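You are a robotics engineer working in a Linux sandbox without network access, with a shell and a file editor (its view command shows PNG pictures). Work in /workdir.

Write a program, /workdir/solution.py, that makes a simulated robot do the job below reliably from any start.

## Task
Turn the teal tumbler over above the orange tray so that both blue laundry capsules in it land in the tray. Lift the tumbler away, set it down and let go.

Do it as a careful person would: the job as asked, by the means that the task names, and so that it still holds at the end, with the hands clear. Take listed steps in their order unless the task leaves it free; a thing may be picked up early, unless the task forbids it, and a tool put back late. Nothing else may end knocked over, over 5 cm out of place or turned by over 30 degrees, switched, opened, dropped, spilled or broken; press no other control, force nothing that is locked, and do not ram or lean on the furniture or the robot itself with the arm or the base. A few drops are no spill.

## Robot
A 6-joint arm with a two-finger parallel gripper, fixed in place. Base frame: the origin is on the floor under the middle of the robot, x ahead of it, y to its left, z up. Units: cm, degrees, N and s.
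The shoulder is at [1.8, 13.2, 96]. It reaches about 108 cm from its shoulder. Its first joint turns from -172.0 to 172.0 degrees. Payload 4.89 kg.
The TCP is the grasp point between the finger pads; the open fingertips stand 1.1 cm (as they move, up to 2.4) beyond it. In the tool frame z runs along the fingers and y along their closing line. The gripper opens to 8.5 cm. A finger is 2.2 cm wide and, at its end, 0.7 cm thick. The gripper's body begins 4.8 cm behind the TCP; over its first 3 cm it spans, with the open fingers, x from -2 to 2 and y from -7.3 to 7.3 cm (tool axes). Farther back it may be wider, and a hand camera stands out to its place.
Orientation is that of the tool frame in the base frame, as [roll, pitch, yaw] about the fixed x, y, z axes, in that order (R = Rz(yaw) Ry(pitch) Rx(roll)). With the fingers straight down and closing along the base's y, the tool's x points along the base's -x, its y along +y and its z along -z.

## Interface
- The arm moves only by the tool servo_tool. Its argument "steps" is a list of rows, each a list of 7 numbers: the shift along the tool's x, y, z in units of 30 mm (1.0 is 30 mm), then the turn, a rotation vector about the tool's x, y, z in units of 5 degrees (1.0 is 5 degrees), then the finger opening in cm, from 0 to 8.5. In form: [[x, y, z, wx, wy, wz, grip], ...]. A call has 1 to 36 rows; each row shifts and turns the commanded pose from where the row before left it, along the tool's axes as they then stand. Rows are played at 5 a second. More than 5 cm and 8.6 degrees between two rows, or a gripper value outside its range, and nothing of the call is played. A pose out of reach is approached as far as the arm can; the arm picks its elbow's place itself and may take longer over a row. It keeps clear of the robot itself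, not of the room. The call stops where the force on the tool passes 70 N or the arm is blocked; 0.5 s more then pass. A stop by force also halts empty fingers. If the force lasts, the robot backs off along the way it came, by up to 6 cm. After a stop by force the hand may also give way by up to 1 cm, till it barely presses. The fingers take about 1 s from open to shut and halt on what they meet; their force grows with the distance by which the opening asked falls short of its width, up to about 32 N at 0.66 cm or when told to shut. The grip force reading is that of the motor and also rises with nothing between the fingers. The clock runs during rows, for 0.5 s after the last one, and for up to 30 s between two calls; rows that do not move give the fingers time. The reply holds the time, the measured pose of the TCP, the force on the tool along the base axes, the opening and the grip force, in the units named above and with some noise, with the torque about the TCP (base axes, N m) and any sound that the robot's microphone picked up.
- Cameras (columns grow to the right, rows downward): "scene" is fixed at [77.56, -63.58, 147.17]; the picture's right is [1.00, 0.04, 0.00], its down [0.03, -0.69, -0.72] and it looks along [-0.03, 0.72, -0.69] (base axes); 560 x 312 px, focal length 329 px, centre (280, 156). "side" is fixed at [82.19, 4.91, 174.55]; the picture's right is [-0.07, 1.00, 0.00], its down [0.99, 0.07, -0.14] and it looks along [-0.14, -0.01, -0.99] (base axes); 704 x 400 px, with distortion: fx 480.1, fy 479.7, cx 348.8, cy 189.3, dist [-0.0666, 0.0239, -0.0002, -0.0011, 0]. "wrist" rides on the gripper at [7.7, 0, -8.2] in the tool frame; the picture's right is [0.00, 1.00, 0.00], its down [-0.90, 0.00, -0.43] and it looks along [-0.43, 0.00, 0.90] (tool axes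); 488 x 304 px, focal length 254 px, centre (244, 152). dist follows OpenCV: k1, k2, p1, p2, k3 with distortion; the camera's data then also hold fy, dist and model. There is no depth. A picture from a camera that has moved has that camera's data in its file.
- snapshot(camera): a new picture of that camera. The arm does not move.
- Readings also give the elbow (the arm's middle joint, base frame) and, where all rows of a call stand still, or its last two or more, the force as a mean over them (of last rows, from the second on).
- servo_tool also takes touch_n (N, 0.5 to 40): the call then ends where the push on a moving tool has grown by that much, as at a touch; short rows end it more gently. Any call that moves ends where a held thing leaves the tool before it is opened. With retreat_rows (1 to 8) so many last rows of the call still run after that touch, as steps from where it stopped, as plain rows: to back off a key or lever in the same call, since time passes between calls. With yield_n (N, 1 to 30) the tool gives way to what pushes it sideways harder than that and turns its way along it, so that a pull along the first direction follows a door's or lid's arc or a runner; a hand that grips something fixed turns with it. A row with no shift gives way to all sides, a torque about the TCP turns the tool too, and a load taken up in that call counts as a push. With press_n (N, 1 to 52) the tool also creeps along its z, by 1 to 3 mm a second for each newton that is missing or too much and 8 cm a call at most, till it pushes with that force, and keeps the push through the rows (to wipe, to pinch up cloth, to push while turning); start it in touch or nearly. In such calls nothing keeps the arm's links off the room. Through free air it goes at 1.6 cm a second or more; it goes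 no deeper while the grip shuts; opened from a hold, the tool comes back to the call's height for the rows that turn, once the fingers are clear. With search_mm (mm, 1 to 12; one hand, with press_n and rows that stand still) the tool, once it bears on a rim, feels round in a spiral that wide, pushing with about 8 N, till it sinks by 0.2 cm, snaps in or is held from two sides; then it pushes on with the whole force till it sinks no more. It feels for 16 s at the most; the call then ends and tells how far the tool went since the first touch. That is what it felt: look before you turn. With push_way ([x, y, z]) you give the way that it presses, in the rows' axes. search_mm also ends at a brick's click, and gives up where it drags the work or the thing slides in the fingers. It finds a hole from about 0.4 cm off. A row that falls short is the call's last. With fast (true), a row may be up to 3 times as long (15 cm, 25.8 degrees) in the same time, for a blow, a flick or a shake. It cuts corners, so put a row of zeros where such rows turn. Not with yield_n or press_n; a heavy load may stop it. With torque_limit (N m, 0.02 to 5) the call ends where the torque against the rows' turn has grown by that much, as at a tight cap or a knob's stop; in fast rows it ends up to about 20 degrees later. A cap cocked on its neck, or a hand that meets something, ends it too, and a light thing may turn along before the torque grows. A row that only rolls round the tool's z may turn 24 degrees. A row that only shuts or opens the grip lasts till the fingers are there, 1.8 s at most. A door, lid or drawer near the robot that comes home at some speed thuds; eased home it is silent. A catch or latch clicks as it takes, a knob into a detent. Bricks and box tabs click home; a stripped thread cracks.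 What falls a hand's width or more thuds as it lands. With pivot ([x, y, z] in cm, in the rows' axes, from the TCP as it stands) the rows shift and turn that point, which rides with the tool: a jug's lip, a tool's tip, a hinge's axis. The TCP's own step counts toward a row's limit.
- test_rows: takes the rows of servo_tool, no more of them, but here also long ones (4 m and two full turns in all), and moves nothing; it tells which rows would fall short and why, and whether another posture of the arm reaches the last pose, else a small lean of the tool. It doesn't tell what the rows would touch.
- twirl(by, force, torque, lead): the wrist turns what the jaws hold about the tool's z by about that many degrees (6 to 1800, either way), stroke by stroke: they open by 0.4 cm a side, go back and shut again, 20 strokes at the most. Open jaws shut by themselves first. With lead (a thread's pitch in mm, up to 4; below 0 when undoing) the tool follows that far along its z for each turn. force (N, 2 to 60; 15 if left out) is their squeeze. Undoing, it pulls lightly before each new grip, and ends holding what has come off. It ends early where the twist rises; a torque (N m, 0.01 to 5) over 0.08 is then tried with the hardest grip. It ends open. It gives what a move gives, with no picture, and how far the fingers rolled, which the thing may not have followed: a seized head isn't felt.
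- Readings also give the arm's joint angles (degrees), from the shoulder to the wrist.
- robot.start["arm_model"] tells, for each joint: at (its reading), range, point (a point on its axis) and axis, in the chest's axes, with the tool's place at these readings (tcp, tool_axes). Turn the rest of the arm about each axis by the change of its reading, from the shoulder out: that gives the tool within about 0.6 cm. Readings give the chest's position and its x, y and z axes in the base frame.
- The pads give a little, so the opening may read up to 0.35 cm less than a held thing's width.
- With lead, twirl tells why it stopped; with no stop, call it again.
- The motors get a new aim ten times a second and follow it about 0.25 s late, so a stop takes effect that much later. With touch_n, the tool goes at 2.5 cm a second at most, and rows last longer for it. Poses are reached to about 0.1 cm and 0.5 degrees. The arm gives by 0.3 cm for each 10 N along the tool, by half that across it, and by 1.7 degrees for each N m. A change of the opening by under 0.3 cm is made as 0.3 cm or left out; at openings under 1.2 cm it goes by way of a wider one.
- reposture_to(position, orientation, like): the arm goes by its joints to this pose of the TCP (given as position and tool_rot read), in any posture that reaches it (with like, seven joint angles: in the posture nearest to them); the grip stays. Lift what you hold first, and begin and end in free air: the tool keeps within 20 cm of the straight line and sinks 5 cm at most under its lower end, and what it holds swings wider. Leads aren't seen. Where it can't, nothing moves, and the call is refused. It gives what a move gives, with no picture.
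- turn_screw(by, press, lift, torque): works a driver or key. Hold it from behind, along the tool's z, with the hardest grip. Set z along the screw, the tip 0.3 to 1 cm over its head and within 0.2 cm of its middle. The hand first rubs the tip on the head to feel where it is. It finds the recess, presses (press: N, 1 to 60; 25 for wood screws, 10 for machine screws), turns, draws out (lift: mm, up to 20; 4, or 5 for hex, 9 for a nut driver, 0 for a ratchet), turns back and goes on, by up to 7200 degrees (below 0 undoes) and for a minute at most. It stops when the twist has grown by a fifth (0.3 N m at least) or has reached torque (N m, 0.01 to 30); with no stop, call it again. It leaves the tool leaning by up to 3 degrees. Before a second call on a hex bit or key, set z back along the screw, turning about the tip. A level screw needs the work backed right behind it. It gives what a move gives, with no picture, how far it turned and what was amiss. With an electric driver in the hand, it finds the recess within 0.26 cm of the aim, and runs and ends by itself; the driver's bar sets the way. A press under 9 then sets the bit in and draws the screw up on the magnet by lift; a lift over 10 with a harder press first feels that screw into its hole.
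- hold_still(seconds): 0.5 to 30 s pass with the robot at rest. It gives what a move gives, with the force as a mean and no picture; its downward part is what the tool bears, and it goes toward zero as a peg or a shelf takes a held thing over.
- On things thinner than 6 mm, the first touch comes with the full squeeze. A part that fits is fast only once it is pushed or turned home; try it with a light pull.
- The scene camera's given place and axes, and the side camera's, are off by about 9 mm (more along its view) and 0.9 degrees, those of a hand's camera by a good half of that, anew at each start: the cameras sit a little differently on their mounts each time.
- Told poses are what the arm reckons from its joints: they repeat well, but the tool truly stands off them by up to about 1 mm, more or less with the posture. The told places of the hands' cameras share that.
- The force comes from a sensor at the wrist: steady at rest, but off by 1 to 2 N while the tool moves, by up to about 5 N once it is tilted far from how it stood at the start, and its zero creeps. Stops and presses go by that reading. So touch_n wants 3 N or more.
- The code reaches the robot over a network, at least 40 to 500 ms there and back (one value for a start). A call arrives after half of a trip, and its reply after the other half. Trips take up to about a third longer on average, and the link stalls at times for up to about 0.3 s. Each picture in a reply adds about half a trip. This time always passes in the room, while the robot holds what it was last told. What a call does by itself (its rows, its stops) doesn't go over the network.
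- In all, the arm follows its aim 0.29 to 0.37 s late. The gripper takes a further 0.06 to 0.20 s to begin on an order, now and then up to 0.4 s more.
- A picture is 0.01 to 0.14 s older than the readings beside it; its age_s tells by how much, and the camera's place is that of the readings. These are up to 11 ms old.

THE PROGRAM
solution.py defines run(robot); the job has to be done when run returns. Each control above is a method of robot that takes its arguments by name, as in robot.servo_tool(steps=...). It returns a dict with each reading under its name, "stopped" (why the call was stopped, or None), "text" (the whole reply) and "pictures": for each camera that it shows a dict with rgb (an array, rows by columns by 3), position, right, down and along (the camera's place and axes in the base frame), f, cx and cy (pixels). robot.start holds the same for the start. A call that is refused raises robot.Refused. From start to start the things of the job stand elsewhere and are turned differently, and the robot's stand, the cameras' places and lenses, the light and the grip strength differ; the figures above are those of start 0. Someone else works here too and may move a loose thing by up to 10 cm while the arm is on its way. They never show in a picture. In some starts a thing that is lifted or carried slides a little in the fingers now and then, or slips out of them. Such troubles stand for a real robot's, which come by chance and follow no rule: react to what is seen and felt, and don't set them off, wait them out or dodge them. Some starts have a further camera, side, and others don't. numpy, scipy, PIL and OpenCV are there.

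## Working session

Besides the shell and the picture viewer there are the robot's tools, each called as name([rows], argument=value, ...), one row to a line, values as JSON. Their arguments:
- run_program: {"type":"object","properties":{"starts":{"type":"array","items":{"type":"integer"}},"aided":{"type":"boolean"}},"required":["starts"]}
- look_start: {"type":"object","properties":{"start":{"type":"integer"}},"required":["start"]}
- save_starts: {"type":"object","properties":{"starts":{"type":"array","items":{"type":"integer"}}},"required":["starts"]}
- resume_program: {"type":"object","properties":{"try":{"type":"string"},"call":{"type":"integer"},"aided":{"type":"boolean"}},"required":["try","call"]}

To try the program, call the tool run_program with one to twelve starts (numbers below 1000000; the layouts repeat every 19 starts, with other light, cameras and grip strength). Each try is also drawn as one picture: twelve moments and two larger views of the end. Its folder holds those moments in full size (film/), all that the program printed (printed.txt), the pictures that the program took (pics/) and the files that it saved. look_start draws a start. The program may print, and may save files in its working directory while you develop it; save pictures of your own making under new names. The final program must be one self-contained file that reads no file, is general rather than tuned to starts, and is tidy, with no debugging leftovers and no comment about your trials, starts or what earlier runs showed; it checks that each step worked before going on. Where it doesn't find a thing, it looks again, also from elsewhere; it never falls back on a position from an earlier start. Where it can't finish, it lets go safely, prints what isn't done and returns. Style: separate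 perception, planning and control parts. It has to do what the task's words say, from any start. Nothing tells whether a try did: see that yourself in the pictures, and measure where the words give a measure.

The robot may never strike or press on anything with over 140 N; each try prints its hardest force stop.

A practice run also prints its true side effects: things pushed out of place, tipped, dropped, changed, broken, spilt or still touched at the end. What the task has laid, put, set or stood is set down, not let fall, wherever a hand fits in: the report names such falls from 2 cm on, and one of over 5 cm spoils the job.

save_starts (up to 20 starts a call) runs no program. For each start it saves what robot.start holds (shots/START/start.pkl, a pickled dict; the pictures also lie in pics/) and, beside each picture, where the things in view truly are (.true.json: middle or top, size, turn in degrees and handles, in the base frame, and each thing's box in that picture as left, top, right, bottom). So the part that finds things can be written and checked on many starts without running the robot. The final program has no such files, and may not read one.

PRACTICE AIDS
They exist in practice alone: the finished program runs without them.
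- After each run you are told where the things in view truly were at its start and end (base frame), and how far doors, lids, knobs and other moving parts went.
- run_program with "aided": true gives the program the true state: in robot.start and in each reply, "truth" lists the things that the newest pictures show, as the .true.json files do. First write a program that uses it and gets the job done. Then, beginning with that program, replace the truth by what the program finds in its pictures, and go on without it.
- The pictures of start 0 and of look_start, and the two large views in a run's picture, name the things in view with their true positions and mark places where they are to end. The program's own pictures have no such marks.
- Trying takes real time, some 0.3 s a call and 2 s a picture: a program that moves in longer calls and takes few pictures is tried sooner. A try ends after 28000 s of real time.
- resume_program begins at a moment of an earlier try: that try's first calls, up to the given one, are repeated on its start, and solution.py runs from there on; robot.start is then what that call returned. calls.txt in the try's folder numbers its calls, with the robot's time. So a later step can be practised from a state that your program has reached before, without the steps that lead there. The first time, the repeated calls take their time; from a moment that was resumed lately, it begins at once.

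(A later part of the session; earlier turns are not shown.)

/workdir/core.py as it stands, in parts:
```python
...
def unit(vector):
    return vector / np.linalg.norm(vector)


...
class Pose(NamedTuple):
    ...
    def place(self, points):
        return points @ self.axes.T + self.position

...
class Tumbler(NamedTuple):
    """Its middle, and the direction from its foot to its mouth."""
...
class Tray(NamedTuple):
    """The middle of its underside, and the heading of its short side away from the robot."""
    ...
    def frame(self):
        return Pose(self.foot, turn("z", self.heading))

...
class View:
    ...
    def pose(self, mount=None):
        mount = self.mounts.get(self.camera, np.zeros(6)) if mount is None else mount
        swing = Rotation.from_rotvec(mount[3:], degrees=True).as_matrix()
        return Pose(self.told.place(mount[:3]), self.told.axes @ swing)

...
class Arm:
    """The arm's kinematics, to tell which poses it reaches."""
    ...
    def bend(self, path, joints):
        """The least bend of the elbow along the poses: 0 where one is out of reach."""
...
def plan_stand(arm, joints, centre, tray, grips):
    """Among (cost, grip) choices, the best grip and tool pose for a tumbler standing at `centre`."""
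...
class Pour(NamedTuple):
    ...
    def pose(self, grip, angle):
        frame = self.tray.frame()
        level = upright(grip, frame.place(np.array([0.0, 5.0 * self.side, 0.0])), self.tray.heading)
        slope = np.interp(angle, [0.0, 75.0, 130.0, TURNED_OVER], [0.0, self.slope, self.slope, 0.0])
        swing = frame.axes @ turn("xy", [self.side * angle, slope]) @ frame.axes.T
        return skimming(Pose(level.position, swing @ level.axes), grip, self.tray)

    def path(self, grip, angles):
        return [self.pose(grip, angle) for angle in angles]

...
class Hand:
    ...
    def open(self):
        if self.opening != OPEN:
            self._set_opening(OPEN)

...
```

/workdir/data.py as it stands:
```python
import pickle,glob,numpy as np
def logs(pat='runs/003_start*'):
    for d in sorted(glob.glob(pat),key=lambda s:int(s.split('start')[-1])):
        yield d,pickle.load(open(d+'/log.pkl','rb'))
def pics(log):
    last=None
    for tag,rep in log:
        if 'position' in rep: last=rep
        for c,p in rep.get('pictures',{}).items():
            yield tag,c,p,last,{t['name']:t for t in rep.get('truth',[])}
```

```bash
cd /workdir; sed -n 400,1100p core.py
```

```text
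    rows, columns = np.nonzero(view.masks["blue"])
    if len(rows) == 0:
        return False
    inside = hull_distance(view.straighten(np.column_stack([columns, rows])), mouth) < 0.0
    return inside.sum() > 0.02 * area_of(mouth)


# ---------------------------------------------------------------------------------- planning

CAMERA_UP = np.array([[0.0, 0.0, 1.0], [0.0, -1.0, 0.0], [1.0, 0.0, 0.0]])   # fingers ahead, camera on top
FLIPPED_WRIST = [-30.0, 10.0, 0.0, 110.0, 10.0, -60.0, 0.0]     # leaves the last joint half a turn either way
ELBOW = 3
STANDOFFS = (13.0, 7.0)         # distances from the grasp at which the hand stops to look
HAND_ROOM = 8.5                 # room that the open hand needs to either side


def pointing(heading, pitch, roll=0.0):
    return turn("ZYX", [heading, pitch, roll]) @ CAMERA_UP


def hand_points(opening):
    """Points on the hand's outside in the tool frame: fingers, linkage, body, camera and plug."""
    half = opening / 2
    boxes = [((-1.1, 1.1), (half, half + 0.8), (-2.5, 1.5)),
             ((-1.1, 1.1), (-half - 0.8, -half), (-2.5, 1.5)),
             ((-1.5, 1.5), (-half - 2.0, half + 2.0), (-4.8, -2.5)),
             ((-2.0, 2.0), (-half - 3.1, half + 3.1), (-7.8, -4.8)),
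             ((6.0, 10.8), (-1.8, 1.8), (-12.0, -7.5)),
             ((-6.3, -3.0), (-2.0, 2.0), (-13.0, -9.0))]
    points = [list(itertools.product(*(np.linspace(low, high, 3) for low, high in box))) for box in boxes]
    return np.vstack(points + [ring(4.3, -behind)[::4] for behind in (9.0, 13.0, 17.0)] + [ring(5.5, -23.0)[::4]])


class Arm:
    """The arm's kinematics, to tell which poses it reaches."""

    def __init__(self, start):
        model = start["arm_model"]
        chest = Pose(np.array(start["chest position"], float), np.array(start["chest axes"], float).T)
        self.rest, self.limits = np.array(model["at"], float), np.array(model["range"], float)
        self.pivots, self.spindles = chest.place(np.array(model["point"])), np.array(model["axis"]) @ chest.axes.T
        tool_axes = Rotation.from_matrix(chest.axes @ np.array(model["tool_axes"]).T).as_matrix()
        self.tool = Pose(chest.place(np.array(model["tcp"])), tool_axes)

    def forward(self, joints):
        """The tool's pose and the Jacobian."""
        link, pivots, spindles = Pose(np.zeros(3), np.eye(3)), [], []
        steps = Rotation.from_rotvec(self.spindles * np.radians(joints - self.rest)[:, None]).as_matrix()
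        for pivot, spindle, step in zip(self.pivots, self.spindles, steps):
            pivots.append(link.place(pivot))
            spindles.append(link.axes @ spindle)
            link = Pose(link.place(pivot - step @ pivot), link.axes @ step)
        tool = Pose(link.place(self.tool.position), link.axes @ self.tool.axes)
        return tool, np.vstack([np.cross(spindles, tool.position - np.array(pivots)).T, np.transpose(spindles)])

    def solve(self, pose, joints):
        """Joint angles for the pose in the posture of `joints`, or None if it is out of reach."""
        weights, joints = np.repeat([1.0, 20.0], 3), np.array(joints, float)
        for _ in range(40):
            tool, jacobian = self.forward(joints)
            twist = Rotation.from_matrix(pose.axes @ tool.axes.T).as_rotvec()
            error = weights * np.concatenate([pose.position - tool.position, twist])
            if np.linalg.norm(error) < 0.05:
                return joints
            jacobian = weights[:, None] * jacobian
            step = np.degrees(jacobian.T @ np.linalg.solve(jacobian @ jacobian.T + np.eye(6), error))
            joints = np.clip(joints + step * min(1.0, 20.0 / (np.abs(step).max() + 1e-9)), *self.limits.T)
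        return None

    def bend(self, path, joints):
        """The least bend of the elbow along the poses: 0 where one is out of reach."""
        least = 180.0
        for pose in path:
            joints = self.solve(pose, joints)
            if joints is None:
                return 0.0
            least = min(least, joints[ELBOW])
        return least


def side_grip(pitch, below_rim):
    """The tumbler in the tool frame when the fingers slope down by `pitch`."""
    axis = turn("y", pitch)[:, 0]
    return Tumbler((below_rim - TUMBLER_HEIGHT / 2) * axis, axis)


GRIPS = [(0.08 * abs(pitch - 10.0) + 0.8 * (3.0 - below_rim), side_grip(pitch, below_rim))
         for pitch in (3.0, 10.0, 18.0, 26.0, 34.0) for below_rim in (3.0, 2.2)]


def held_low(grip):
    """Whether the fingers are well below the tumbler's middle."""
    return grip.centre @ grip.axis > 0.5


def suits_pouring(grip):
    """Whether the tumbler sits safely, and so square to the fingers that a roll turns it over."""
    return not held_low(grip) and angle_between(grip.axis, np.eye(3)[0]) < 22.0


def facing(point):
    """A heading between straight ahead and toward the point."""
    return 0.5 * np.degrees(np.arctan2(point[1], point[0]))


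def upright(grip, centre, heading):
    """The tool's pose that holds the tumbler upright with its middle at `centre`."""
    ahead = unit(UP - grip.axis * grip.axis[2])
    axes = turn("z", heading) @ np.array([ahead, np.cross(grip.axis, ahead), grip.axis])
    return Pose(centre - axes @ grip.centre, axes)


def crowding(pose, centre, tray):
    """A cost for the open hand's nearness to tray and wall on its way to a standing tumbler."""
    hand = pose.place(hand_points(OPEN))
    swept = np.vstack([hand - back * pose.axes[:, 2] for back in np.arange(0.0, STANDOFFS[0], 1.5)])
    local, outside = tray.local(swept), tray.outside(swept)
    from_rim = np.hypot(np.maximum(np.abs(outside + 1.2) - 1.2, 0.0), np.maximum(local[:, 2] - TRAY_HEIGHT, 0.0)).min()
    past_tumbler = local[:, 0].max() - tray.local(centre)[0] - RIM_RADIUS
    return 4.0 * max(0.0, 1.8 - from_rim) ** 2 + 10.0 * max(0.0, past_tumbler) + (50.0 if from_rim < 0.3 else 0.0)


class Grasp(NamedTuple):
    grip: Tumbler
    pose: Pose


def plan_stand(arm, joints, centre, tray, grips):
    """Among (cost, grip) choices, the best grip and tool pose for a tumbler standing at `centre`."""
    options = []
    for (cost, grip), heading in itertools.product(grips, np.arange(-30.0, 31.0, 5.0)):
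        pose = upright(grip, centre, heading)
        options.append((cost + 0.03 * abs(heading - facing(centre)) + crowding(pose, centre, tray), grip, pose))
    best_cost, best = 50.0, None
    for cost, grip, pose in sorted(options, key=lambda option: option[0]):
        if cost >= best_cost:
            break
        bend = arm.bend([pose], joints)
        cost += 0.15 * max(0.0, 25.0 - bend) if bend > 4.0 else np.inf
        if cost < best_cost:
            best_cost, best = cost, Grasp(grip, pose)
    if best is None:
        raise Trouble("the hand has no free way to the tumbler's place")
    return best


def skimming(pose, grip, tray):
    """The pose at the least height at which hand and tumbler pass safely over ledge and tray."""
    points = pose.place(np.vstack([hand_points(2 * RIM_RADIUS), grip.points()[::3]]))
    rim = TRAY_HEIGHT + 1.8
    needed = tray.foot[2] + np.interp(tray.outside(points), [-5.5, -3.0, 1.5, 5.5], [TRAY_HEIGHT - 1.0, rim, rim, 1.8])
    return pose.shifted((needed - points[:, 2]).max() * UP)


def plan_carry(start, end, grip, tray):
    """A low way between two poses, so that a tumbler that slips has not far to fall."""
    distance = np.linalg.norm((end.position - start.position)[:2])
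    count = max(1, int(np.ceil(max(distance / 1.9, np.linalg.norm(twist_between(start, end)) / 7.0))))
    path = [skimming(blend(start, end, step / count), grip, tray) for step in range(count + 1)]
    heights = np.array([pose.position[2] for pose in path])
    apart = np.abs(np.arange(count + 1)[:, None] - np.arange(count + 1))
    return [pose.shifted(lift * UP) for pose, lift in zip(path, (heights - 1.5 * apart).max(axis=1) - heights)]


TURNED_OVER = 170.0
POUR_STAGES = (np.arange(0.0, 86.0, 5.0), np.arange(87.5, 131.0, 2.5), np.arange(135.0, TURNED_OVER + 1.0, 5.0))


class Pour(NamedTuple):
    """The mouth rolls over along the tray, away from `side` (+1 left, -1 right).

    While the tumbler lies about level the hand slopes down by `slope`, so that the lip gets near
    the tray. It turns slowest where the capsules slide out.
    """
    tray: Tray
    side: float
    slope: float

    def pose(self, grip, angle):
        frame = self.tray.frame()
        level = upright(grip, frame.place(np.array([0.0, 5.0 * self.side, 0.0])), self.tray.heading)
        slope = np.interp(angle, [0.0, 75.0, 130.0, TURNED_OVER], [0.0, self.slope, self.slope, 0.0])
        swing = frame.axes @ turn("xy", [self.side * angle, slope]) @ frame.axes.T
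        return skimming(Pose(level.position, swing @ level.axes), grip, self.tray)

    def path(self, grip, angles):
        return [self.pose(grip, angle) for angle in angles]

    def way_back(self, grip):
        """Up, clear of the capsules, and upright again."""
        return [self._replace(slope=0.0).pose(grip, share * TURNED_OVER).shifted(2.0 * share * UP)
                for share in np.linspace(1.0, 0.0, 23)]


def plan_pour(arm, joints, grip, tray, home):
    """The pour with the steepest slope that the arm reaches with ease."""
    for slope in (30.0, 24.0, 18.0, 12.0, 0.0):
        pour = Pour(tray, np.copysign(1.0, tray.local(home)[1]), slope)
        if arm.bend(pour.path(grip, np.linspace(0.0, TURNED_OVER, 13)), joints) > 20.0:
            return pour
    raise Trouble("the tray is out of reach")


def free_place(home, tray, grip):
    """The tumbler's own place, or one near it where the hand has room.

    With a low grip the hand's body has to hang in front of the ledge, so the place moves toward
    the line of the tray's middle, which the ledge is known to bear.
    """
    ahead, aside, height = tray.local(home)
    if held_low(grip):
        ahead -= np.clip(ahead - 1.0, 0.0, 4.5)
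    aside = np.copysign(max(abs(aside), TRAY_LENGTH / 2 + HAND_ROOM), aside)
    return tray.frame().place(np.array([ahead, aside, height]))


def looking_at(target, back, above, pitch, heading=0.0, roll=0.0):
    return Pose(target + turn("z", heading) @ [-back, 0.0, above], pointing(heading, pitch, roll))


def plan_lookout(tray, tumbler):
    """A pose from which the hand's camera sees both things."""
    target = tray.foot.copy()
    if tumbler is not None:
        target[1] = (2.0 * target[1] + tumbler.centre[1]) / 3.0
    return looking_at(target, 27.0, 37.0, 28.0)


# ----------------------------------------------------------------------------------- control

class Hand:
    """Moves the tool, checks each move and takes the pictures."""

    def __init__(self, robot):
        self.robot, self.reading = robot, robot.start
        self.opening, self.holding = OPEN, False
        self.mounts = {}
        self.fixed_cameras = [camera for camera in robot.start["pictures"] if camera != "wrist"]

    @property
    def pose(self):
        return Pose(np.array(self.reading["position"], float), turn("xyz", self.reading["tool_rot"]))

    @property
    def joints(self):
        return np.array(self.reading["joint angles"], float)

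    @property
    def gap(self):
        return self.reading["finger_gap"]

    @property
    def flipped(self):
        return self.joints[-2] < 0.0

    def view(self, camera="wrist"):
        return View(camera, self.robot.snapshot(camera=camera)["pictures"][camera], self.mounts)

    def all_views(self):
        return [self.view(camera) for camera in ["wrist"] + self.fixed_cameras]

    def _rows(self, path, step, swing, firm=False):
        """A held tumbler tapers: fingers that follow it far while it slides would shoot it out.

        So they are asked for little less than its width, unless the hold has to be `firm`.
        """
        if self.holding:
            self.opening = FIRM if firm else self.gap - SNUG
        rows, at = [], self.pose
        for goal in path:
            shift, twist = goal.position - at.position, twist_between(at, goal)
            count = max(1, int(np.ceil(max(np.linalg.norm(shift) / step, np.linalg.norm(twist) / swing))))
            for index in range(count):
                local = shift @ blend(at, goal, index / count).axes
                rows.append([*(local / count / 3.0).tolist(), *(twist / count / 5.0).tolist(), self.opening])
            at = goal
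        return rows

    def _play(self, rows, **options):
        try:
            self.reading = self.robot.servo_tool(steps=rows, **options)
        except self.robot.Refused as refusal:
            raise Trouble(f"a move was refused ({refusal})") from refusal
        stopped = self.reading["stopped"]
        if self.holding and not (self._gap_fits() and self.reading["gripper_force"] > 8.0) and not self.squeeze():
            raise Trouble("the tumbler slipped out of the fingers")
        return stopped

    def move(self, *path, step=2.5, swing=8.0, firm=False):
        """Go through the poses, by at most `step` cm and `swing` degrees a row."""
        rows = self._rows(path, step, swing, firm)
        for first in range(0, len(rows), MOST_ROWS):
            stopped = self._play(rows[first:first + MOST_ROWS])
            if stopped:
                raise Trouble(f"a move ended early ({stopped})")
        if np.linalg.norm(self.pose.position - path[-1].position) > 1.5:
            raise Trouble("the arm did not get to where it was sent")

    def feel(self, goal, step, force):
        """Go toward the pose until something is touched; tells whether it was."""
        return bool(self._play(self._rows([goal], step, 4.0)[:MOST_ROWS], touch_n=force))

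    def _set_opening(self, opening):
        self.opening, self.holding = opening, False
        self._play([[0.0] * 6 + [opening]] * 3)

    def _gap_fits(self):
        return 2 * FOOT_RADIUS - 0.4 < self.gap < 2 * RIM_RADIUS + 0.3

    def open(self):
        if self.opening != OPEN:
            self._set_opening(OPEN)

    def squeeze(self):
        """Tells whether the fingers have met something as wide as the tumbler."""
        self._set_opening(FIRM)
        self.holding = self._gap_fits()
        return self.holding

    def withdraw(self, distance=9.0):
        """Open the fingers and go back along them, then up."""
        self.open()
        clear = self.pose.backed(distance)
        self.move(clear, clear.shifted(distance * UP), step=1.5)

    def flip_wrist(self, pose):
        """Change to the posture with the camera on top; tells whether the arm got there."""
        angles = Rotation.from_matrix(pose.axes).as_euler("xyz", degrees=True)
        try:
            self.reading = self.robot.reposture_to(position=pose.position.tolist(), orientation=angles.tolist(),
                                                   like=FLIPPED_WRIST)
        except self.robot.Refused:
            return False
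        return np.linalg.norm(self.pose.position - pose.position) < 2.0 and abs(self.joints[-1]) < 90.0


# --------------------------------------------------------------------------------------- job

class Job:
    """The steps of the job, and what is known of the things."""

    def __init__(self, robot):
        self.hand, self.arm = Hand(robot), Arm(robot.start)
        self.start_views = [View(*shot, self.hand.mounts) for shot in robot.start["pictures"].items()]
        self.overview = []                      # the last views that showed the whole tray
        self.tray = self.tumbler = None         # where they were last seen
        self.grip = self.grip_gap = None        # the held tumbler in the tool frame, and its width there
        self.home = None                        # where the tumbler was first taken from
        self.poured = self.set_down = False
        self.in_tray = 0

    @property
    def ledge(self):
        return self.tray.foot[2]

    def run(self):
        self.get_ready()
        for _ in range(ATTEMPTS):
            try:
                self.attempt()
                return
            except Trouble as trouble:
                print(f"Setback: {trouble}.")
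                self.let_go()

    def attempt(self):
        """Do what is left of the job, beginning with a look round."""
        self.survey()
        for _ in range(3):
            if not (self.poured and self.set_down):
                self.pick_up()
                if not self.poured:
                    self.empty()
                self.put_back()
            self.check()
            if self.poured:
                return
        raise Trouble("the tumbler could not be emptied")

    def undone(self):
        """What is left of the job, in words."""
        steps = {"the tumbler was not emptied above the tray": self.poured,
                 f"{self.in_tray} of {CAPSULES} capsules were seen in the tray": self.in_tray >= CAPSULES,
                 "the tumbler was not stood back on the ledge": self.set_down}
        return [words for words, done in steps.items() if not done]

    def get_ready(self):
        """Bring the hand, camera on top, into the free air in front of the things."""
        self.tray = find_tray(self.start_views)
        if self.tray is None:
            lookout = Pose(self.arm.pivots[0] + [52.0, -5.0, 8.0], pointing(0.0, 28.0))
        else:
            self.tumbler = find_tumbler(self.start_views, self.ledge, play=4.0, least_overlap=0.7)
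            lookout = plan_lookout(self.tray, self.tumbler)
        for back, above in ((12.0, 6.0), (16.0, 14.0), (4.0, 14.0)):
            if not self.hand.flipped:
                self.hand.move(Pose(lookout.position + [-back, 0.0, above], self.hand.pose.axes), step=4.0)
            if self.hand.flip_wrist(lookout):
                return
        raise Trouble("the arm could not turn its wrist over")

    def survey(self):
        """Find tray and tumbler, looking from other places if need be."""
        base = self.hand.pose if self.tray is None else plan_lookout(self.tray, self.tumbler)
        self.overview = []
        for aside, heading in ((0.0, 0.0), (-15.0, -15.0), (15.0, 15.0), (-28.0, -25.0)):
            pose = Pose(base.position + [0.0, aside, 0.0], turn("z", heading) @ base.axes)
            if np.linalg.norm(pose.position - self.hand.pose.position) > 1.0:
                self.hand.move(pose, step=3.5)
            views = self.hand.all_views()
            if not self.overview and not self.spot_tray(views):
                continue
            found = find_tumbler(views[:1], self.ledge) or find_tumbler(views, self.ledge, 4.0, 0.8)
            if found is not None:
                self.tumbler = found
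                return
        if not self.overview:
            raise Trouble("the tray was not found")
        self.set_down = False
        raise Trouble("the tumbler was not found standing")

    def spot_tray(self, views):
        """Find the tray anew, on the ledge if its height has been measured; tells whether it was found."""
        tray = find_tray(views[:1]) or find_tray(views)
        if tray is not None and self.hand.mounts:
            tray = follow_tray(views, Tray(np.append(tray.foot[:2], self.ledge), tray.heading))
        if tray is not None:
            self.tray, self.overview = tray, views
        return tray is not None

    def tray_has_moved(self, views, must_see=False):
        """Update the tray's place from views that show some of it."""
        tray = follow_tray(views, self.tray)
        if tray is None:
            if must_see:
                raise Trouble("the tray is not where it was seen")
            return False
        moved = np.linalg.norm(tray.foot - self.tray.foot) > 0.8 or abs(tray.heading - self.tray.heading) > 4.0
        if moved:
            self.tray = tray
        return moved

    def spot_tumbler(self, view):
        """Update the tumbler's place from a near view; gives its distance from where it was expected."""
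        found = find_tumbler([view], self.ledge, play=1.0)
        if found is None:
            raise Trouble("the tumbler is not where it was seen")
        distance, self.tumbler = np.linalg.norm(found.centre - self.tumbler.centre), found
        return distance

    def plan_grasp(self):
        return plan_stand(self.arm, self.hand.joints, self.tumbler.centre, self.tray, GRIPS)

    def measure(self):
        """Find the exact places and the cameras' errors from near by; tells whether that worked."""
        ahead = self.plan_grasp().pose.axes[:, 2]
        heading, centre = np.degrees(np.arctan2(ahead[1], ahead[0])), self.tumbler.centre
        poses = [looking_at(centre, 14.0, 14.0, 22.0, heading, roll) for roll in (-40.0, 40.0)]
        views = []
        for pose in poses + [looking_at(centre, 11.0, 7.0, 12.0, heading)]:
            self.hand.move(pose, step=3.0)
            views.append(self.hand.view())
            if self.spot_tumbler(views[-1]) > 3.0:
                return False
        result = calibrate(views, self.tumbler, self.overview, self.tray)
        if result is None:
            return False
        self.tumbler, self.tray, mounts = result
        self.hand.mounts.update(mounts)
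        return True

    def reach_round(self):
        """Bring the open fingers round the tumbler, looking on the way; tells whether they are."""
        for standoff in STANDOFFS:
            grip, pose = self.plan_grasp()
            self.hand.move(pose.backed(standoff), step=2.0)
            views = self.hand.all_views() if standoff == STANDOFFS[0] else [self.hand.view()]
            if self.spot_tumbler(views[0]) > 1.0 or (len(views) > 1 and self.tray_has_moved(views)):
                self.hand.withdraw(4.0)
                return False
        pose = Pose(self.tumbler.centre - pose.axes @ grip.centre, pose.axes)
        self.hand.move(pose.backed(STANDOFFS[-1] - 1.0), step=1.0)
        touched = self.hand.feel(pose, step=1.0, force=6.0)
        self.grip = find_in_hand(self.hand.view(), self.hand.pose, grip)
        if self.grip is not None and not touched and np.linalg.norm(self.grip.centre - grip.centre) < 1.3:
            return True
        self.hand.withdraw()
        return False

    def pick_up(self):
        for _ in range(4):
            if (self.hand.mounts or self.measure()) and self.reach_round():
                if self.hand.squeeze():
                    self.home = self.tumbler.centre if self.home is None else self.home
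                    self.grip_gap, self.set_down = self.hand.gap, False
                    return
                self.hand.withdraw()
        raise Trouble("the tumbler could not be gripped")

    def look_in_hand(self):
        """Measure anew how the tumbler sits in the fingers. It tapers, so a slide shows in the gap too."""
        felt = self.grip.slid((self.grip_gap - self.hand.gap) / TAPER)
        self.grip, self.grip_gap = find_in_hand(self.hand.view(), self.hand.pose, felt) or felt, self.hand.gap
        self.tumbler = self.grip.carried_by(self.hand.pose)

    def carry_to(self, goal):
        self.hand.move(*plan_carry(self.hand.pose, goal, self.grip, self.tray))
        self.look_in_hand()

    def carry_over_tray(self):
        """Lift the tumbler and bring it to where the tray now stands; gives the plan for pouring."""
        self.carry_to(self.hand.pose)
        self.tray_has_moved(self.hand.all_views())
        for _ in range(4):
            pour = plan_pour(self.arm, self.hand.joints, self.grip, self.tray, self.home)
            self.carry_to(pour.pose(self.grip, 0.0))
            if not self.tray_has_moved(self.hand.all_views(), must_see=True):
                return pour
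        raise Trouble("the tray does not stay in its place")

    def turn_over(self, pour):
        for angles in POUR_STAGES:
            self.hand.move(*pour.path(self.grip, angles), firm=True)
            if abs(self.hand.gap - self.grip_gap) > 0.1:
                self.look_in_hand()
        if angle_between(self.grip.carried_by(self.hand.pose).axis, -UP) > 30.0:
            raise Trouble("the wrist did not turn the tumbler over")
        self.poured = True
        self.hand.move(*pour.way_back(self.grip), firm=True)
        self.look_in_hand()
        self.tray_has_moved(self.hand.all_views())

    def empty(self):
        """Pour the capsules out, unless the tumbler has to be gripped anew first."""
        if suits_pouring(self.grip):
            pour = self.carry_over_tray()
            if suits_pouring(self.grip):
                self.turn_over(pour)

    def put_back(self):
        """Lower the tumbler onto its place until the ledge is felt, let go and withdraw."""
        def standing():
            place = free_place(self.home, self.tray, self.grip)
            return plan_stand(self.arm, self.hand.joints, place, self.tray, [(0.0, self.grip)]).pose

        self.carry_to(standing())
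        for _ in range(4):
            goal = standing()
            above = max(self.hand.pose.position[2] - goal.position[2], 0.5)
            self.hand.move(goal.shifted(above * UP), step=1.0, swing=4.0)
            touched = self.hand.feel(goal.shifted(-1.0 * UP), step=0.2, force=4.0)
            self.look_in_hand()
            if touched and self.tumbler.stands_on(self.ledge):
                self.set_down = True
                self.hand.withdraw()
                return
        raise Trouble("the ledge was not felt under the tumbler")

    def check(self):
        """See that the tumbler stands and is empty, and count the capsules in the tray."""
        self.hand.move(looking_at(self.tumbler.centre, 7.0, 18.0, 25.0, facing(self.tumbler.centre)))
        view = self.hand.view()
        self.spot_tumbler(view)
        filled = holds_capsule(view, self.tumbler)
        for back, above, pitch in ((14.0, 28.0, 30.0), (6.0, 24.0, 38.0)) if self.poured else ():
            self.hand.move(looking_at(self.tray.foot, back, above, pitch), step=3.5)
            self.in_tray = count_capsules(self.hand.view(), self.tray)
            if self.in_tray >= CAPSULES:
                return
        self.poured = self.poured and not filled

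    def let_go(self):
        """Free the hand after a setback. A tumbler that it holds is first righted and set down."""
        try:
            if self.hand.holding:
                self.stand_held_tumbler()
        except Trouble as trouble:
            print(f"Setback: {trouble}.")
            if self.hand.holding:
                self.hand.feel(self.hand.pose.shifted(-TUMBLER_HEIGHT * UP), step=0.3, force=4.0)
        if self.hand.opening != OPEN and not self.hand.holding:
            self.hand.move(self.hand.pose.shifted(TUMBLER_HEIGHT * UP), step=1.5)
        self.hand.withdraw()

    def stand_held_tumbler(self):
        """Right the tumbler where it is and put it back, unless it has slid down onto its foot."""
        self.look_in_hand()
        if angle_between(self.tumbler.axis, UP) > 20.0:
            level = upright(self.grip, self.tumbler.centre, self.tray.heading)
            self.hand.move(*plan_carry(self.hand.pose, level, self.grip, self.tray), firm=True)
            self.look_in_hand()
        if not self.tumbler.stands_on(self.ledge):
            self.put_back()


def run(robot):
    job = Job(robot)
    try:
        job.run()
    except (Trouble, robot.Refused) as trouble:
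        print(f"Stopped: {trouble}.")
    undone = job.undone()
    if undone:
        print(f"Not done: {'; '.join(undone)}.")
    else:
        print("Done: both capsules lie in the tray and the tumbler stands on the ledge.")
```

```bash
cd /workdir; ls runs | tail -30; cat devtail.py; cat res.py; ls runs/014_start29; cat runs/014_start29/printed.txt | head -40
```

```text
006_start37
006_start38
006_start39
006_start40
006_start41
006_start42
007_start19
007_start20
007_start21
007_start23
007_start24
007_start26
007_start28
007_start33
007_start34
007_start35
008_start35
009_start35
010_start35
011_start35
012_start35
013_start36
014_start21
014_start22
014_start24
014_start27
014_start29
014_start32
014_start35
014_start36


# ---- development wrapper
import pickle as _pickle, traceback as _tb, time as _time, sys as _sys
_run = run
class _Proxy:
    def __init__(s, robot):
        s._r = robot; s.start = robot.start; s.Refused = robot.Refused; s.log = [('start', robot.start)]; s.out = open('trace.txt', 'w')
    def __getattr__(s, name):
        def call(**kw):
            tag = '/'.join(f.name for f in _tb.extract_stack()[:-1] if f.name in Job.__dict__ and f.name != 'run')
            rep = getattr(s._r, name)(**kw); s.log.append((tag, rep))
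            line = f"{len(s.log)-1} {name[:5]} {tag} "
            if 'position' in rep: line += f"t={rep['time']} {rep['position']} F={rep['contact_force']} gap={rep['finger_gap']} {rep['gripper_force']} el={rep['joint angles'][3]} q6={rep['joint angles'][6]} {rep['stopped'] or ''} " + ' '.join(l for l in rep['text'].split('\n') if l.split(':')[0] not in rep and not l.startswith('stopped') and not l.startswith('joints'))
            else: line += kw.get('camera', '')
            if 'truth' in rep: line += str([(t['name'][-4:], t['centre'], t.get('tilt')) for t in rep['truth'] if t['name'][-4:] in ('bler', 'tray')])
            print(line, file=s.out, flush=True); return rep
        return call
def _fmt(v):
    if isinstance(v, Tumbler): return f"T({v.centre.round(2)},{v.axis.round(3)})"
    if isinstance(v, Tray): return f"Tray({v.foot.round(2)},{v.heading:.1f})"
    if isinstance(v, dict): return str({k: _fmt(x) for k, x in v.items()})
    if isinstance(v, np.ndarray): return str(v.round(2))
    if isinstance(v, Pose): return f"P({v.position.round(1)},{v.axes[:,2].round(2)})"
    if isinstance(v, tuple): return ' '.join(_fmt(x) for x in v)
    return str(v)
def run(robot):
    p = _Proxy(robot); g = globals(); keep = {}
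    for n in ('find_tray', 'find_tumbler', 'follow_tray', 'calibrate', 'find_in_hand', 'count_capsules', 'holds_capsule', 'plan_stand', 'find_fallen', 'plan_retrieval'):
        if n not in g: continue
        keep[n] = g[n]
        def wrap(*a, _f=g[n], _n=n, **k):
            t = _time.process_time(); r = _f(*a, **k); print(f"      {_n} -> {_fmt(r)} ({_time.process_time()-t:.2f}s)", file=p.out, flush=True); return r
        g[n] = wrap
    try: _run(p)
    finally:
        g.update(keep); _pickle.dump(p.log, open('log.pkl', 'wb'))
import sys,glob,re
for d in sorted(glob.glob(f'runs/{sys.argv[1]}_start*'),key=lambda s:int(s.split('start')[-1])):
    tr=open(d+'/trace.txt').read()
    gaps=[]
    for g in re.findall(r'gap=([\d.]+)',tr):
        if not gaps or gaps[-1]!=g: gaps.append(g)
    cal=re.findall(r'calibrate -> (T\(\[[^\]]*\]|None)',tr)
    hands=re.findall(r'find_in_hand -> (?:T\(\[ ?(\S+)|None)',tr)
    print(d[5:],open(d+'/printed.txt').read().strip()[-200:],'| gaps',' '.join(gaps),'| x',' '.join(h or 'None' for h in hands),'|',cal,'minel',min(map(float,re.findall(r'el=([\d.]+)',tr))))
calls.txt
film
film.png
log.pkl
pics
printed.txt
solution.py
trace.txt
FAULT drop-tray
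Setback: the tumbler slipped out of the fingers (staged).
Setback: the hand has no free way to the tumbler's place.
Setback: the hand has no free way to the tumbler's place.
Setback: the hand has no free way to the tumbler's place.
Setback: the hand has no free way to the tumbler's place.
Not done: the tumbler was not emptied above the tray; 0 of 2 capsules were seen in the tray; the tumbler was not stood back on the ledge.
```

```bash
cd /workdir; cat offl.py | head -60; cat t_carry.py | head -50
```

```text
from data import *; from core import *
import json,time
np.set_printoptions(precision=2,suppress=True,linewidth=170)
print('start views')
for i in range(19):
    s=pickle.load(open(f'shots/{i}/start.pkl','rb')); T={t['name']:np.array(t['centre']) for t in json.load(open(f'shots/{i}/pics/000_scene.true.json'))['things']}
    o=f'{i}'
    for cams in (['scene'],['side'],['scene','wrist','side']):
        t=time.time(); V=[View(c,s['pictures'][c],{}) for c in cams]; tr=find_tray(V); cup=tr and find_tumbler(V,tr.foot[2],4,0.7)
        o+=f" | {tr and (tr.foot+[0,0,2.9]-T['orange tray']).round(1)} {cup and (cup.centre-T['teal tumbler']).round(1)}"
    print(o,round(time.time()-t,2))
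for d,log in logs():
    M={}; P=[(t.split('_')[0],View(c,p,M),l,T) for t,c,p,l,T in pics(log)]
    hub=[v for t,v,l,T in P if t=='hub' or (t=='start' and v.camera!='wrist')]; hub=hub[::-1]
    T0=P[0][3]; tr=find_tray(hub[:1]); cup=find_tumbler(hub[:1],tr.foot[2])
    cup,tr,m=calibrate([v for t,v,l,T in P if t in('look','pre')],cup,hub,tr); M.update(m)
    o=f"{d[-7:]} {cup.centre-T0['teal tumbler']['centre']} {tr.foot+[0,0,2.9]-T0['orange tray']['centre']}"
    for t,v,l,T in P:
        if v.camera=='wrist' and t in('around','over','back'):
            tool=Pose(np.array(l['position']),turn('xyz',l['tool_rot'])); g=find_in_hand(v,tool,side_grip(10,3))
            w=g and g.carried_by(tool); o+=f" {t}:{w and (w.centre-T['teal tumbler']['centre']).round(1)} {w and round(angle_between(w.axis,UP))}/{T['teal tumbler']['tilt']}"
    ov=[v for t,v,l,T in P if t=='over']
    for sh in ([0,0,0],[0,8,0],[2,-9,0]):
        f=follow_tray(ov,Tray(tr.foot+sh,tr.heading)); o+=f" {f and (f.foot-tr.foot)[:2].round(1)}"
    print(o,count_capsules(P[-1][1],tr))

def run(robot):
    hand=Hand(robot); hand.holding=False
    tray=Tray(np.array([89.29,-4.81,65.07]),0.7)
    hand.opening=5.0
    hand._play([[0]*6+[5.0]]*2)
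    def truth():
        return [x for x in hand.reading['truth'] if 'tumbler' in x['name']][0]
    axis=unit(np.array([0.977,0.0,-0.21]))
    def grip():
        t=truth(); p=hand.pose
        return Tumbler((np.array(t['centre'])-p.position)@p.axes, axis)
    out=[]
    for i in range(N):
        g=grip()
        if i%2 and (g.centre[0]>-0.6 or abs(g.centre[2]+0.21*g.centre[0])>0.8):
            hand.feel(hand.pose.shifted(-7*UP),0.3,4.0)
            hand._set_opening(8.5)
            c=np.array(truth()['centre'])
            hand.move(upright(Tumbler(-2*axis,axis),c,-15.0),step=1.0)
            hand._set_opening(5.0); g=grip(); out.append('|')
        goal=upright(g,np.array([91.0,-53.2,70.0]),-15.0) if i%2==0 else upright(g,np.array([89.2,-9.8,70.0]),0.0)
        hand.opening=5.0 if SHORT is None else hand.gap-SHORT
        st=hand._play(hand._rows(plan_carry(hand.pose,goal,g,tray),2.5,8.0))
        t=truth(); d=grip().centre-g.centre
        out.append((f"{d[0]:.1f}" if abs(d[0])>0.15 else '.')+(f"(F{hand.reading['gripper_force']} gap{hand.gap} cmd{hand.opening:.2f} dz{d[2]:.1f} tilt{t['tilt']})" if hand.reading['gripper_force']<15 or abs(d[0])>1.5 else ''))
        if st: out.append(st+str(t)); break
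    print(' '.join(out))
    hand.view()
```

```bash
cd /workdir; cat > /tmp/t.py <<'E'
import pickle,sys
sys.path.insert(0,'/workdir')
from core import *
log=pickle.load(open('runs/014_start29/log.pkl','rb'))
arm=Arm(log[0][1]); print(arm.pivots[0], arm.pivots[1])
j=[r for t,r in log if 'joint angles' in r][-5]['joint angles']; print(j)
tray=Tray(np.array([99.,-6,65.1]),0.)
import re
print([l for l in open('runs/014_start29/trace.txt') if 'calibrate' in l])
E
python /tmp/t.py; grep -n "plan_stand\|find_in_hand" runs/014_start29/trace.txt | head -30
```

```text
[ 5.990e+00 -1.200e-03  9.599e+01] [18.950948  4.736208 95.99    ]
[-8.8, 61.7, 0.0, 55.2, -8.0, -78.5, -8.2]
["      calibrate -> T([101.26 -32.53  70.12],[0. 0. 1.]) Tray([99.01 10.14 64.96],-0.4) {'scene': '[-0.18  0.68 -0.92 -0.04  0.39 -0.3 ]', 'side': '[ 0.24 -0.2  -0.42 -0.1   0.19 -0.18]', 'wrist': '[ 0.5   0.41 -0.16  0.45 -0.29  0.08]'} (0.16s)\n"]
10:      plan_stand -> T([-1.97 -0.    0.35],[ 0.985  0.    -0.174]) P([100.9 -32.   72.4],[ 0.97 -0.17 -0.17]) (0.05s)
21:      plan_stand -> T([-1.97 -0.    0.35],[ 0.985  0.    -0.174]) P([101.3 -32.5  72.1],[ 0.97 -0.17 -0.17]) (0.06s)
28:      plan_stand -> T([-1.97 -0.    0.35],[ 0.985  0.    -0.174]) P([101.2 -32.5  72.1],[ 0.97 -0.17 -0.17]) (0.05s)
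35:      find_in_hand -> T([-1.93  0.01  0.55],[ 0.981  0.003 -0.194]) (0.02s)
39:      find_in_hand -> T([-1.94 -0.1   0.61],[ 0.982  0.002 -0.189]) (0.02s)
46:      find_in_hand -> T([-1.99 -0.06  0.7 ],[ 0.981  0.003 -0.196]) (0.02s)
62:      plan_stand -> T([-2.32 -0.    1.57],[ 0.829  0.    -0.559]) P([100.3   4.8  71.9],[ 0.83  0.   -0.56]) (0.05s)
69:      plan_stand -> T([-1.66 -0.    1.12],[ 0.829  0.    -0.559]) P([99.   5.  72.3],[ 0.83  0.07 -0.56]) (0.05s)
76:      plan_stand -> T([-2.32 -0.    1.57],[ 0.829  0.    -0.559]) P([99.3  5.1 72.9],[ 0.8   0.21 -0.56]) (0.05s)
83:      find_in_hand -> T([-2.5   0.02  1.51],[ 0.817  0.002 -0.577]) (0.02s)
86:      find_in_hand -> T([-2.37 -0.06  1.69],[ 0.78  -0.002 -0.626]) (0.03s)
96:      plan_stand -> T([-2.32 -0.    1.57],[ 0.829  0.    -0.559]) P([100.3   4.9  71.9],[ 0.83  0.   -0.56]) (0.05s)
103:      plan_stand -> T([-1.66 -0.    1.12],[ 0.829  0.    -0.559]) P([99.1  5.1 72.3],[ 0.83  0.   -0.56]) (0.05s)
110:      plan_stand -> T([-2.32 -0.    1.57],[ 0.829  0.    -0.559]) P([99.2  5.1 73. ],[ 0.82  0.14 -0.56]) (0.05s)
117:      find_in_hand -> T([-2.38  0.01  1.37],[ 0.835 -0.004 -0.55 ]) (0.02s)
120:      find_in_hand -> T([-2.32 -0.06  1.51],[ 0.804 -0.004 -0.594]) (0.02s)
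130:      plan_stand -> T([-2.32 -0.    1.57],[ 0.829  0.    -0.559]) P([100.4   4.9  71.9],[ 0.83  0.   -0.56]) (0.05s)
137:      plan_stand -> T([-1.66 -0.    1.12],[ 0.829  0.    -0.559]) P([99.   5.2 72.3],[ 0.83  0.   -0.56]) (0.05s)
144:      plan_stand -> T([-2.32 -0.    1.57],[ 0.829  0.    -0.559]) P([99.2  5.2 73. ],[ 0.82  0.14 -0.56]) (0.05s)
151:      find_in_hand -> T([-2.37 -0.01  1.54],[ 0.835 -0.004 -0.55 ]) (0.02s)
154:      find_in_hand -> T([-2.33 -0.06  1.7 ],[ 0.805 -0.001 -0.593]) (0.02s)
164:      plan_stand -> T([-2.32 -0.    1.57],[ 0.829  0.    -0.559]) P([100.3   5.   71.9],[ 0.83  0.   -0.56]) (0.05s)
171:      plan_stand -> T([-2.32 -0.    1.57],[ 0.829  0.    -0.559]) P([99.1  5.2 73.1],[ 0.83  0.07 -0.56]) (0.05s)
178:      plan_stand -> T([-2.32 -0.    1.57],[ 0.829  0.    -0.559]) P([99.3  5.2 72.9],[ 0.83  0.07 -0.56]) (0.05s)
185:      find_in_hand -> T([-2.37  0.    1.52],[ 0.835 -0.006 -0.549]) (0.02s)
188:      find_in_hand -> T([-2.31 -0.02  1.68],[ 0.804 -0.005 -0.595]) (0.03s)
```

```bash
cd /workdir; cat > /tmp/t.py <<'E'
import pickle,sys
sys.path.insert(0,'/workdir')
from core import *
log=pickle.load(open('runs/014_start29/log.pkl','rb'))
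arm=Arm(log[0][1])
j=np.array([-8.8, 61.7, 0.0, 55.2, -8.0, -78.5, -8.2])
tray=Tray(np.array([99.01,10.14,64.96]),-0.4)
home=np.array([101.26,-32.53,70.12])
grip=Tumbler(np.array([-2.37,-.06,1.69]),unit(np.array([.78,0,-.626])))
for ah in (2.3,1,0):
  for asd in (-42.6,-38,-34,-30,-26,-22.4):
    try: g=plan_stand(arm,j,tray.frame().place(np.array([ah,asd,5.1])),tray,[(0,grip)]); print(ah,asd,g.pose.position.round(1),arm.bend([g.pose],j))
    except Trouble: print(ah,asd,'no')
E
python /tmp/t.py
```

```text
2.3 -42.6 no
2.3 -38 no
2.3 -34 no
2.3 -30 no
2.3 -26 no
2.3 -22.4 no
1 -42.6 no
1 -38 no
1 -34 no
1 -30 no
1 -26 [100. -16.  73.] 6.639556457043988
1 -22.4 [100.  -12.3  73. ] 13.592102954932797
0 -42.6 no
0 -38 no
0 -34 no
0 -30 [ 99.  -19.9  73. ] 10.8486000873194
0 -26 [ 99.  -15.9  73. ] 18.97644195519421
0 -22.4 [ 99.  -12.3  73. ] 22.736850245384286
```

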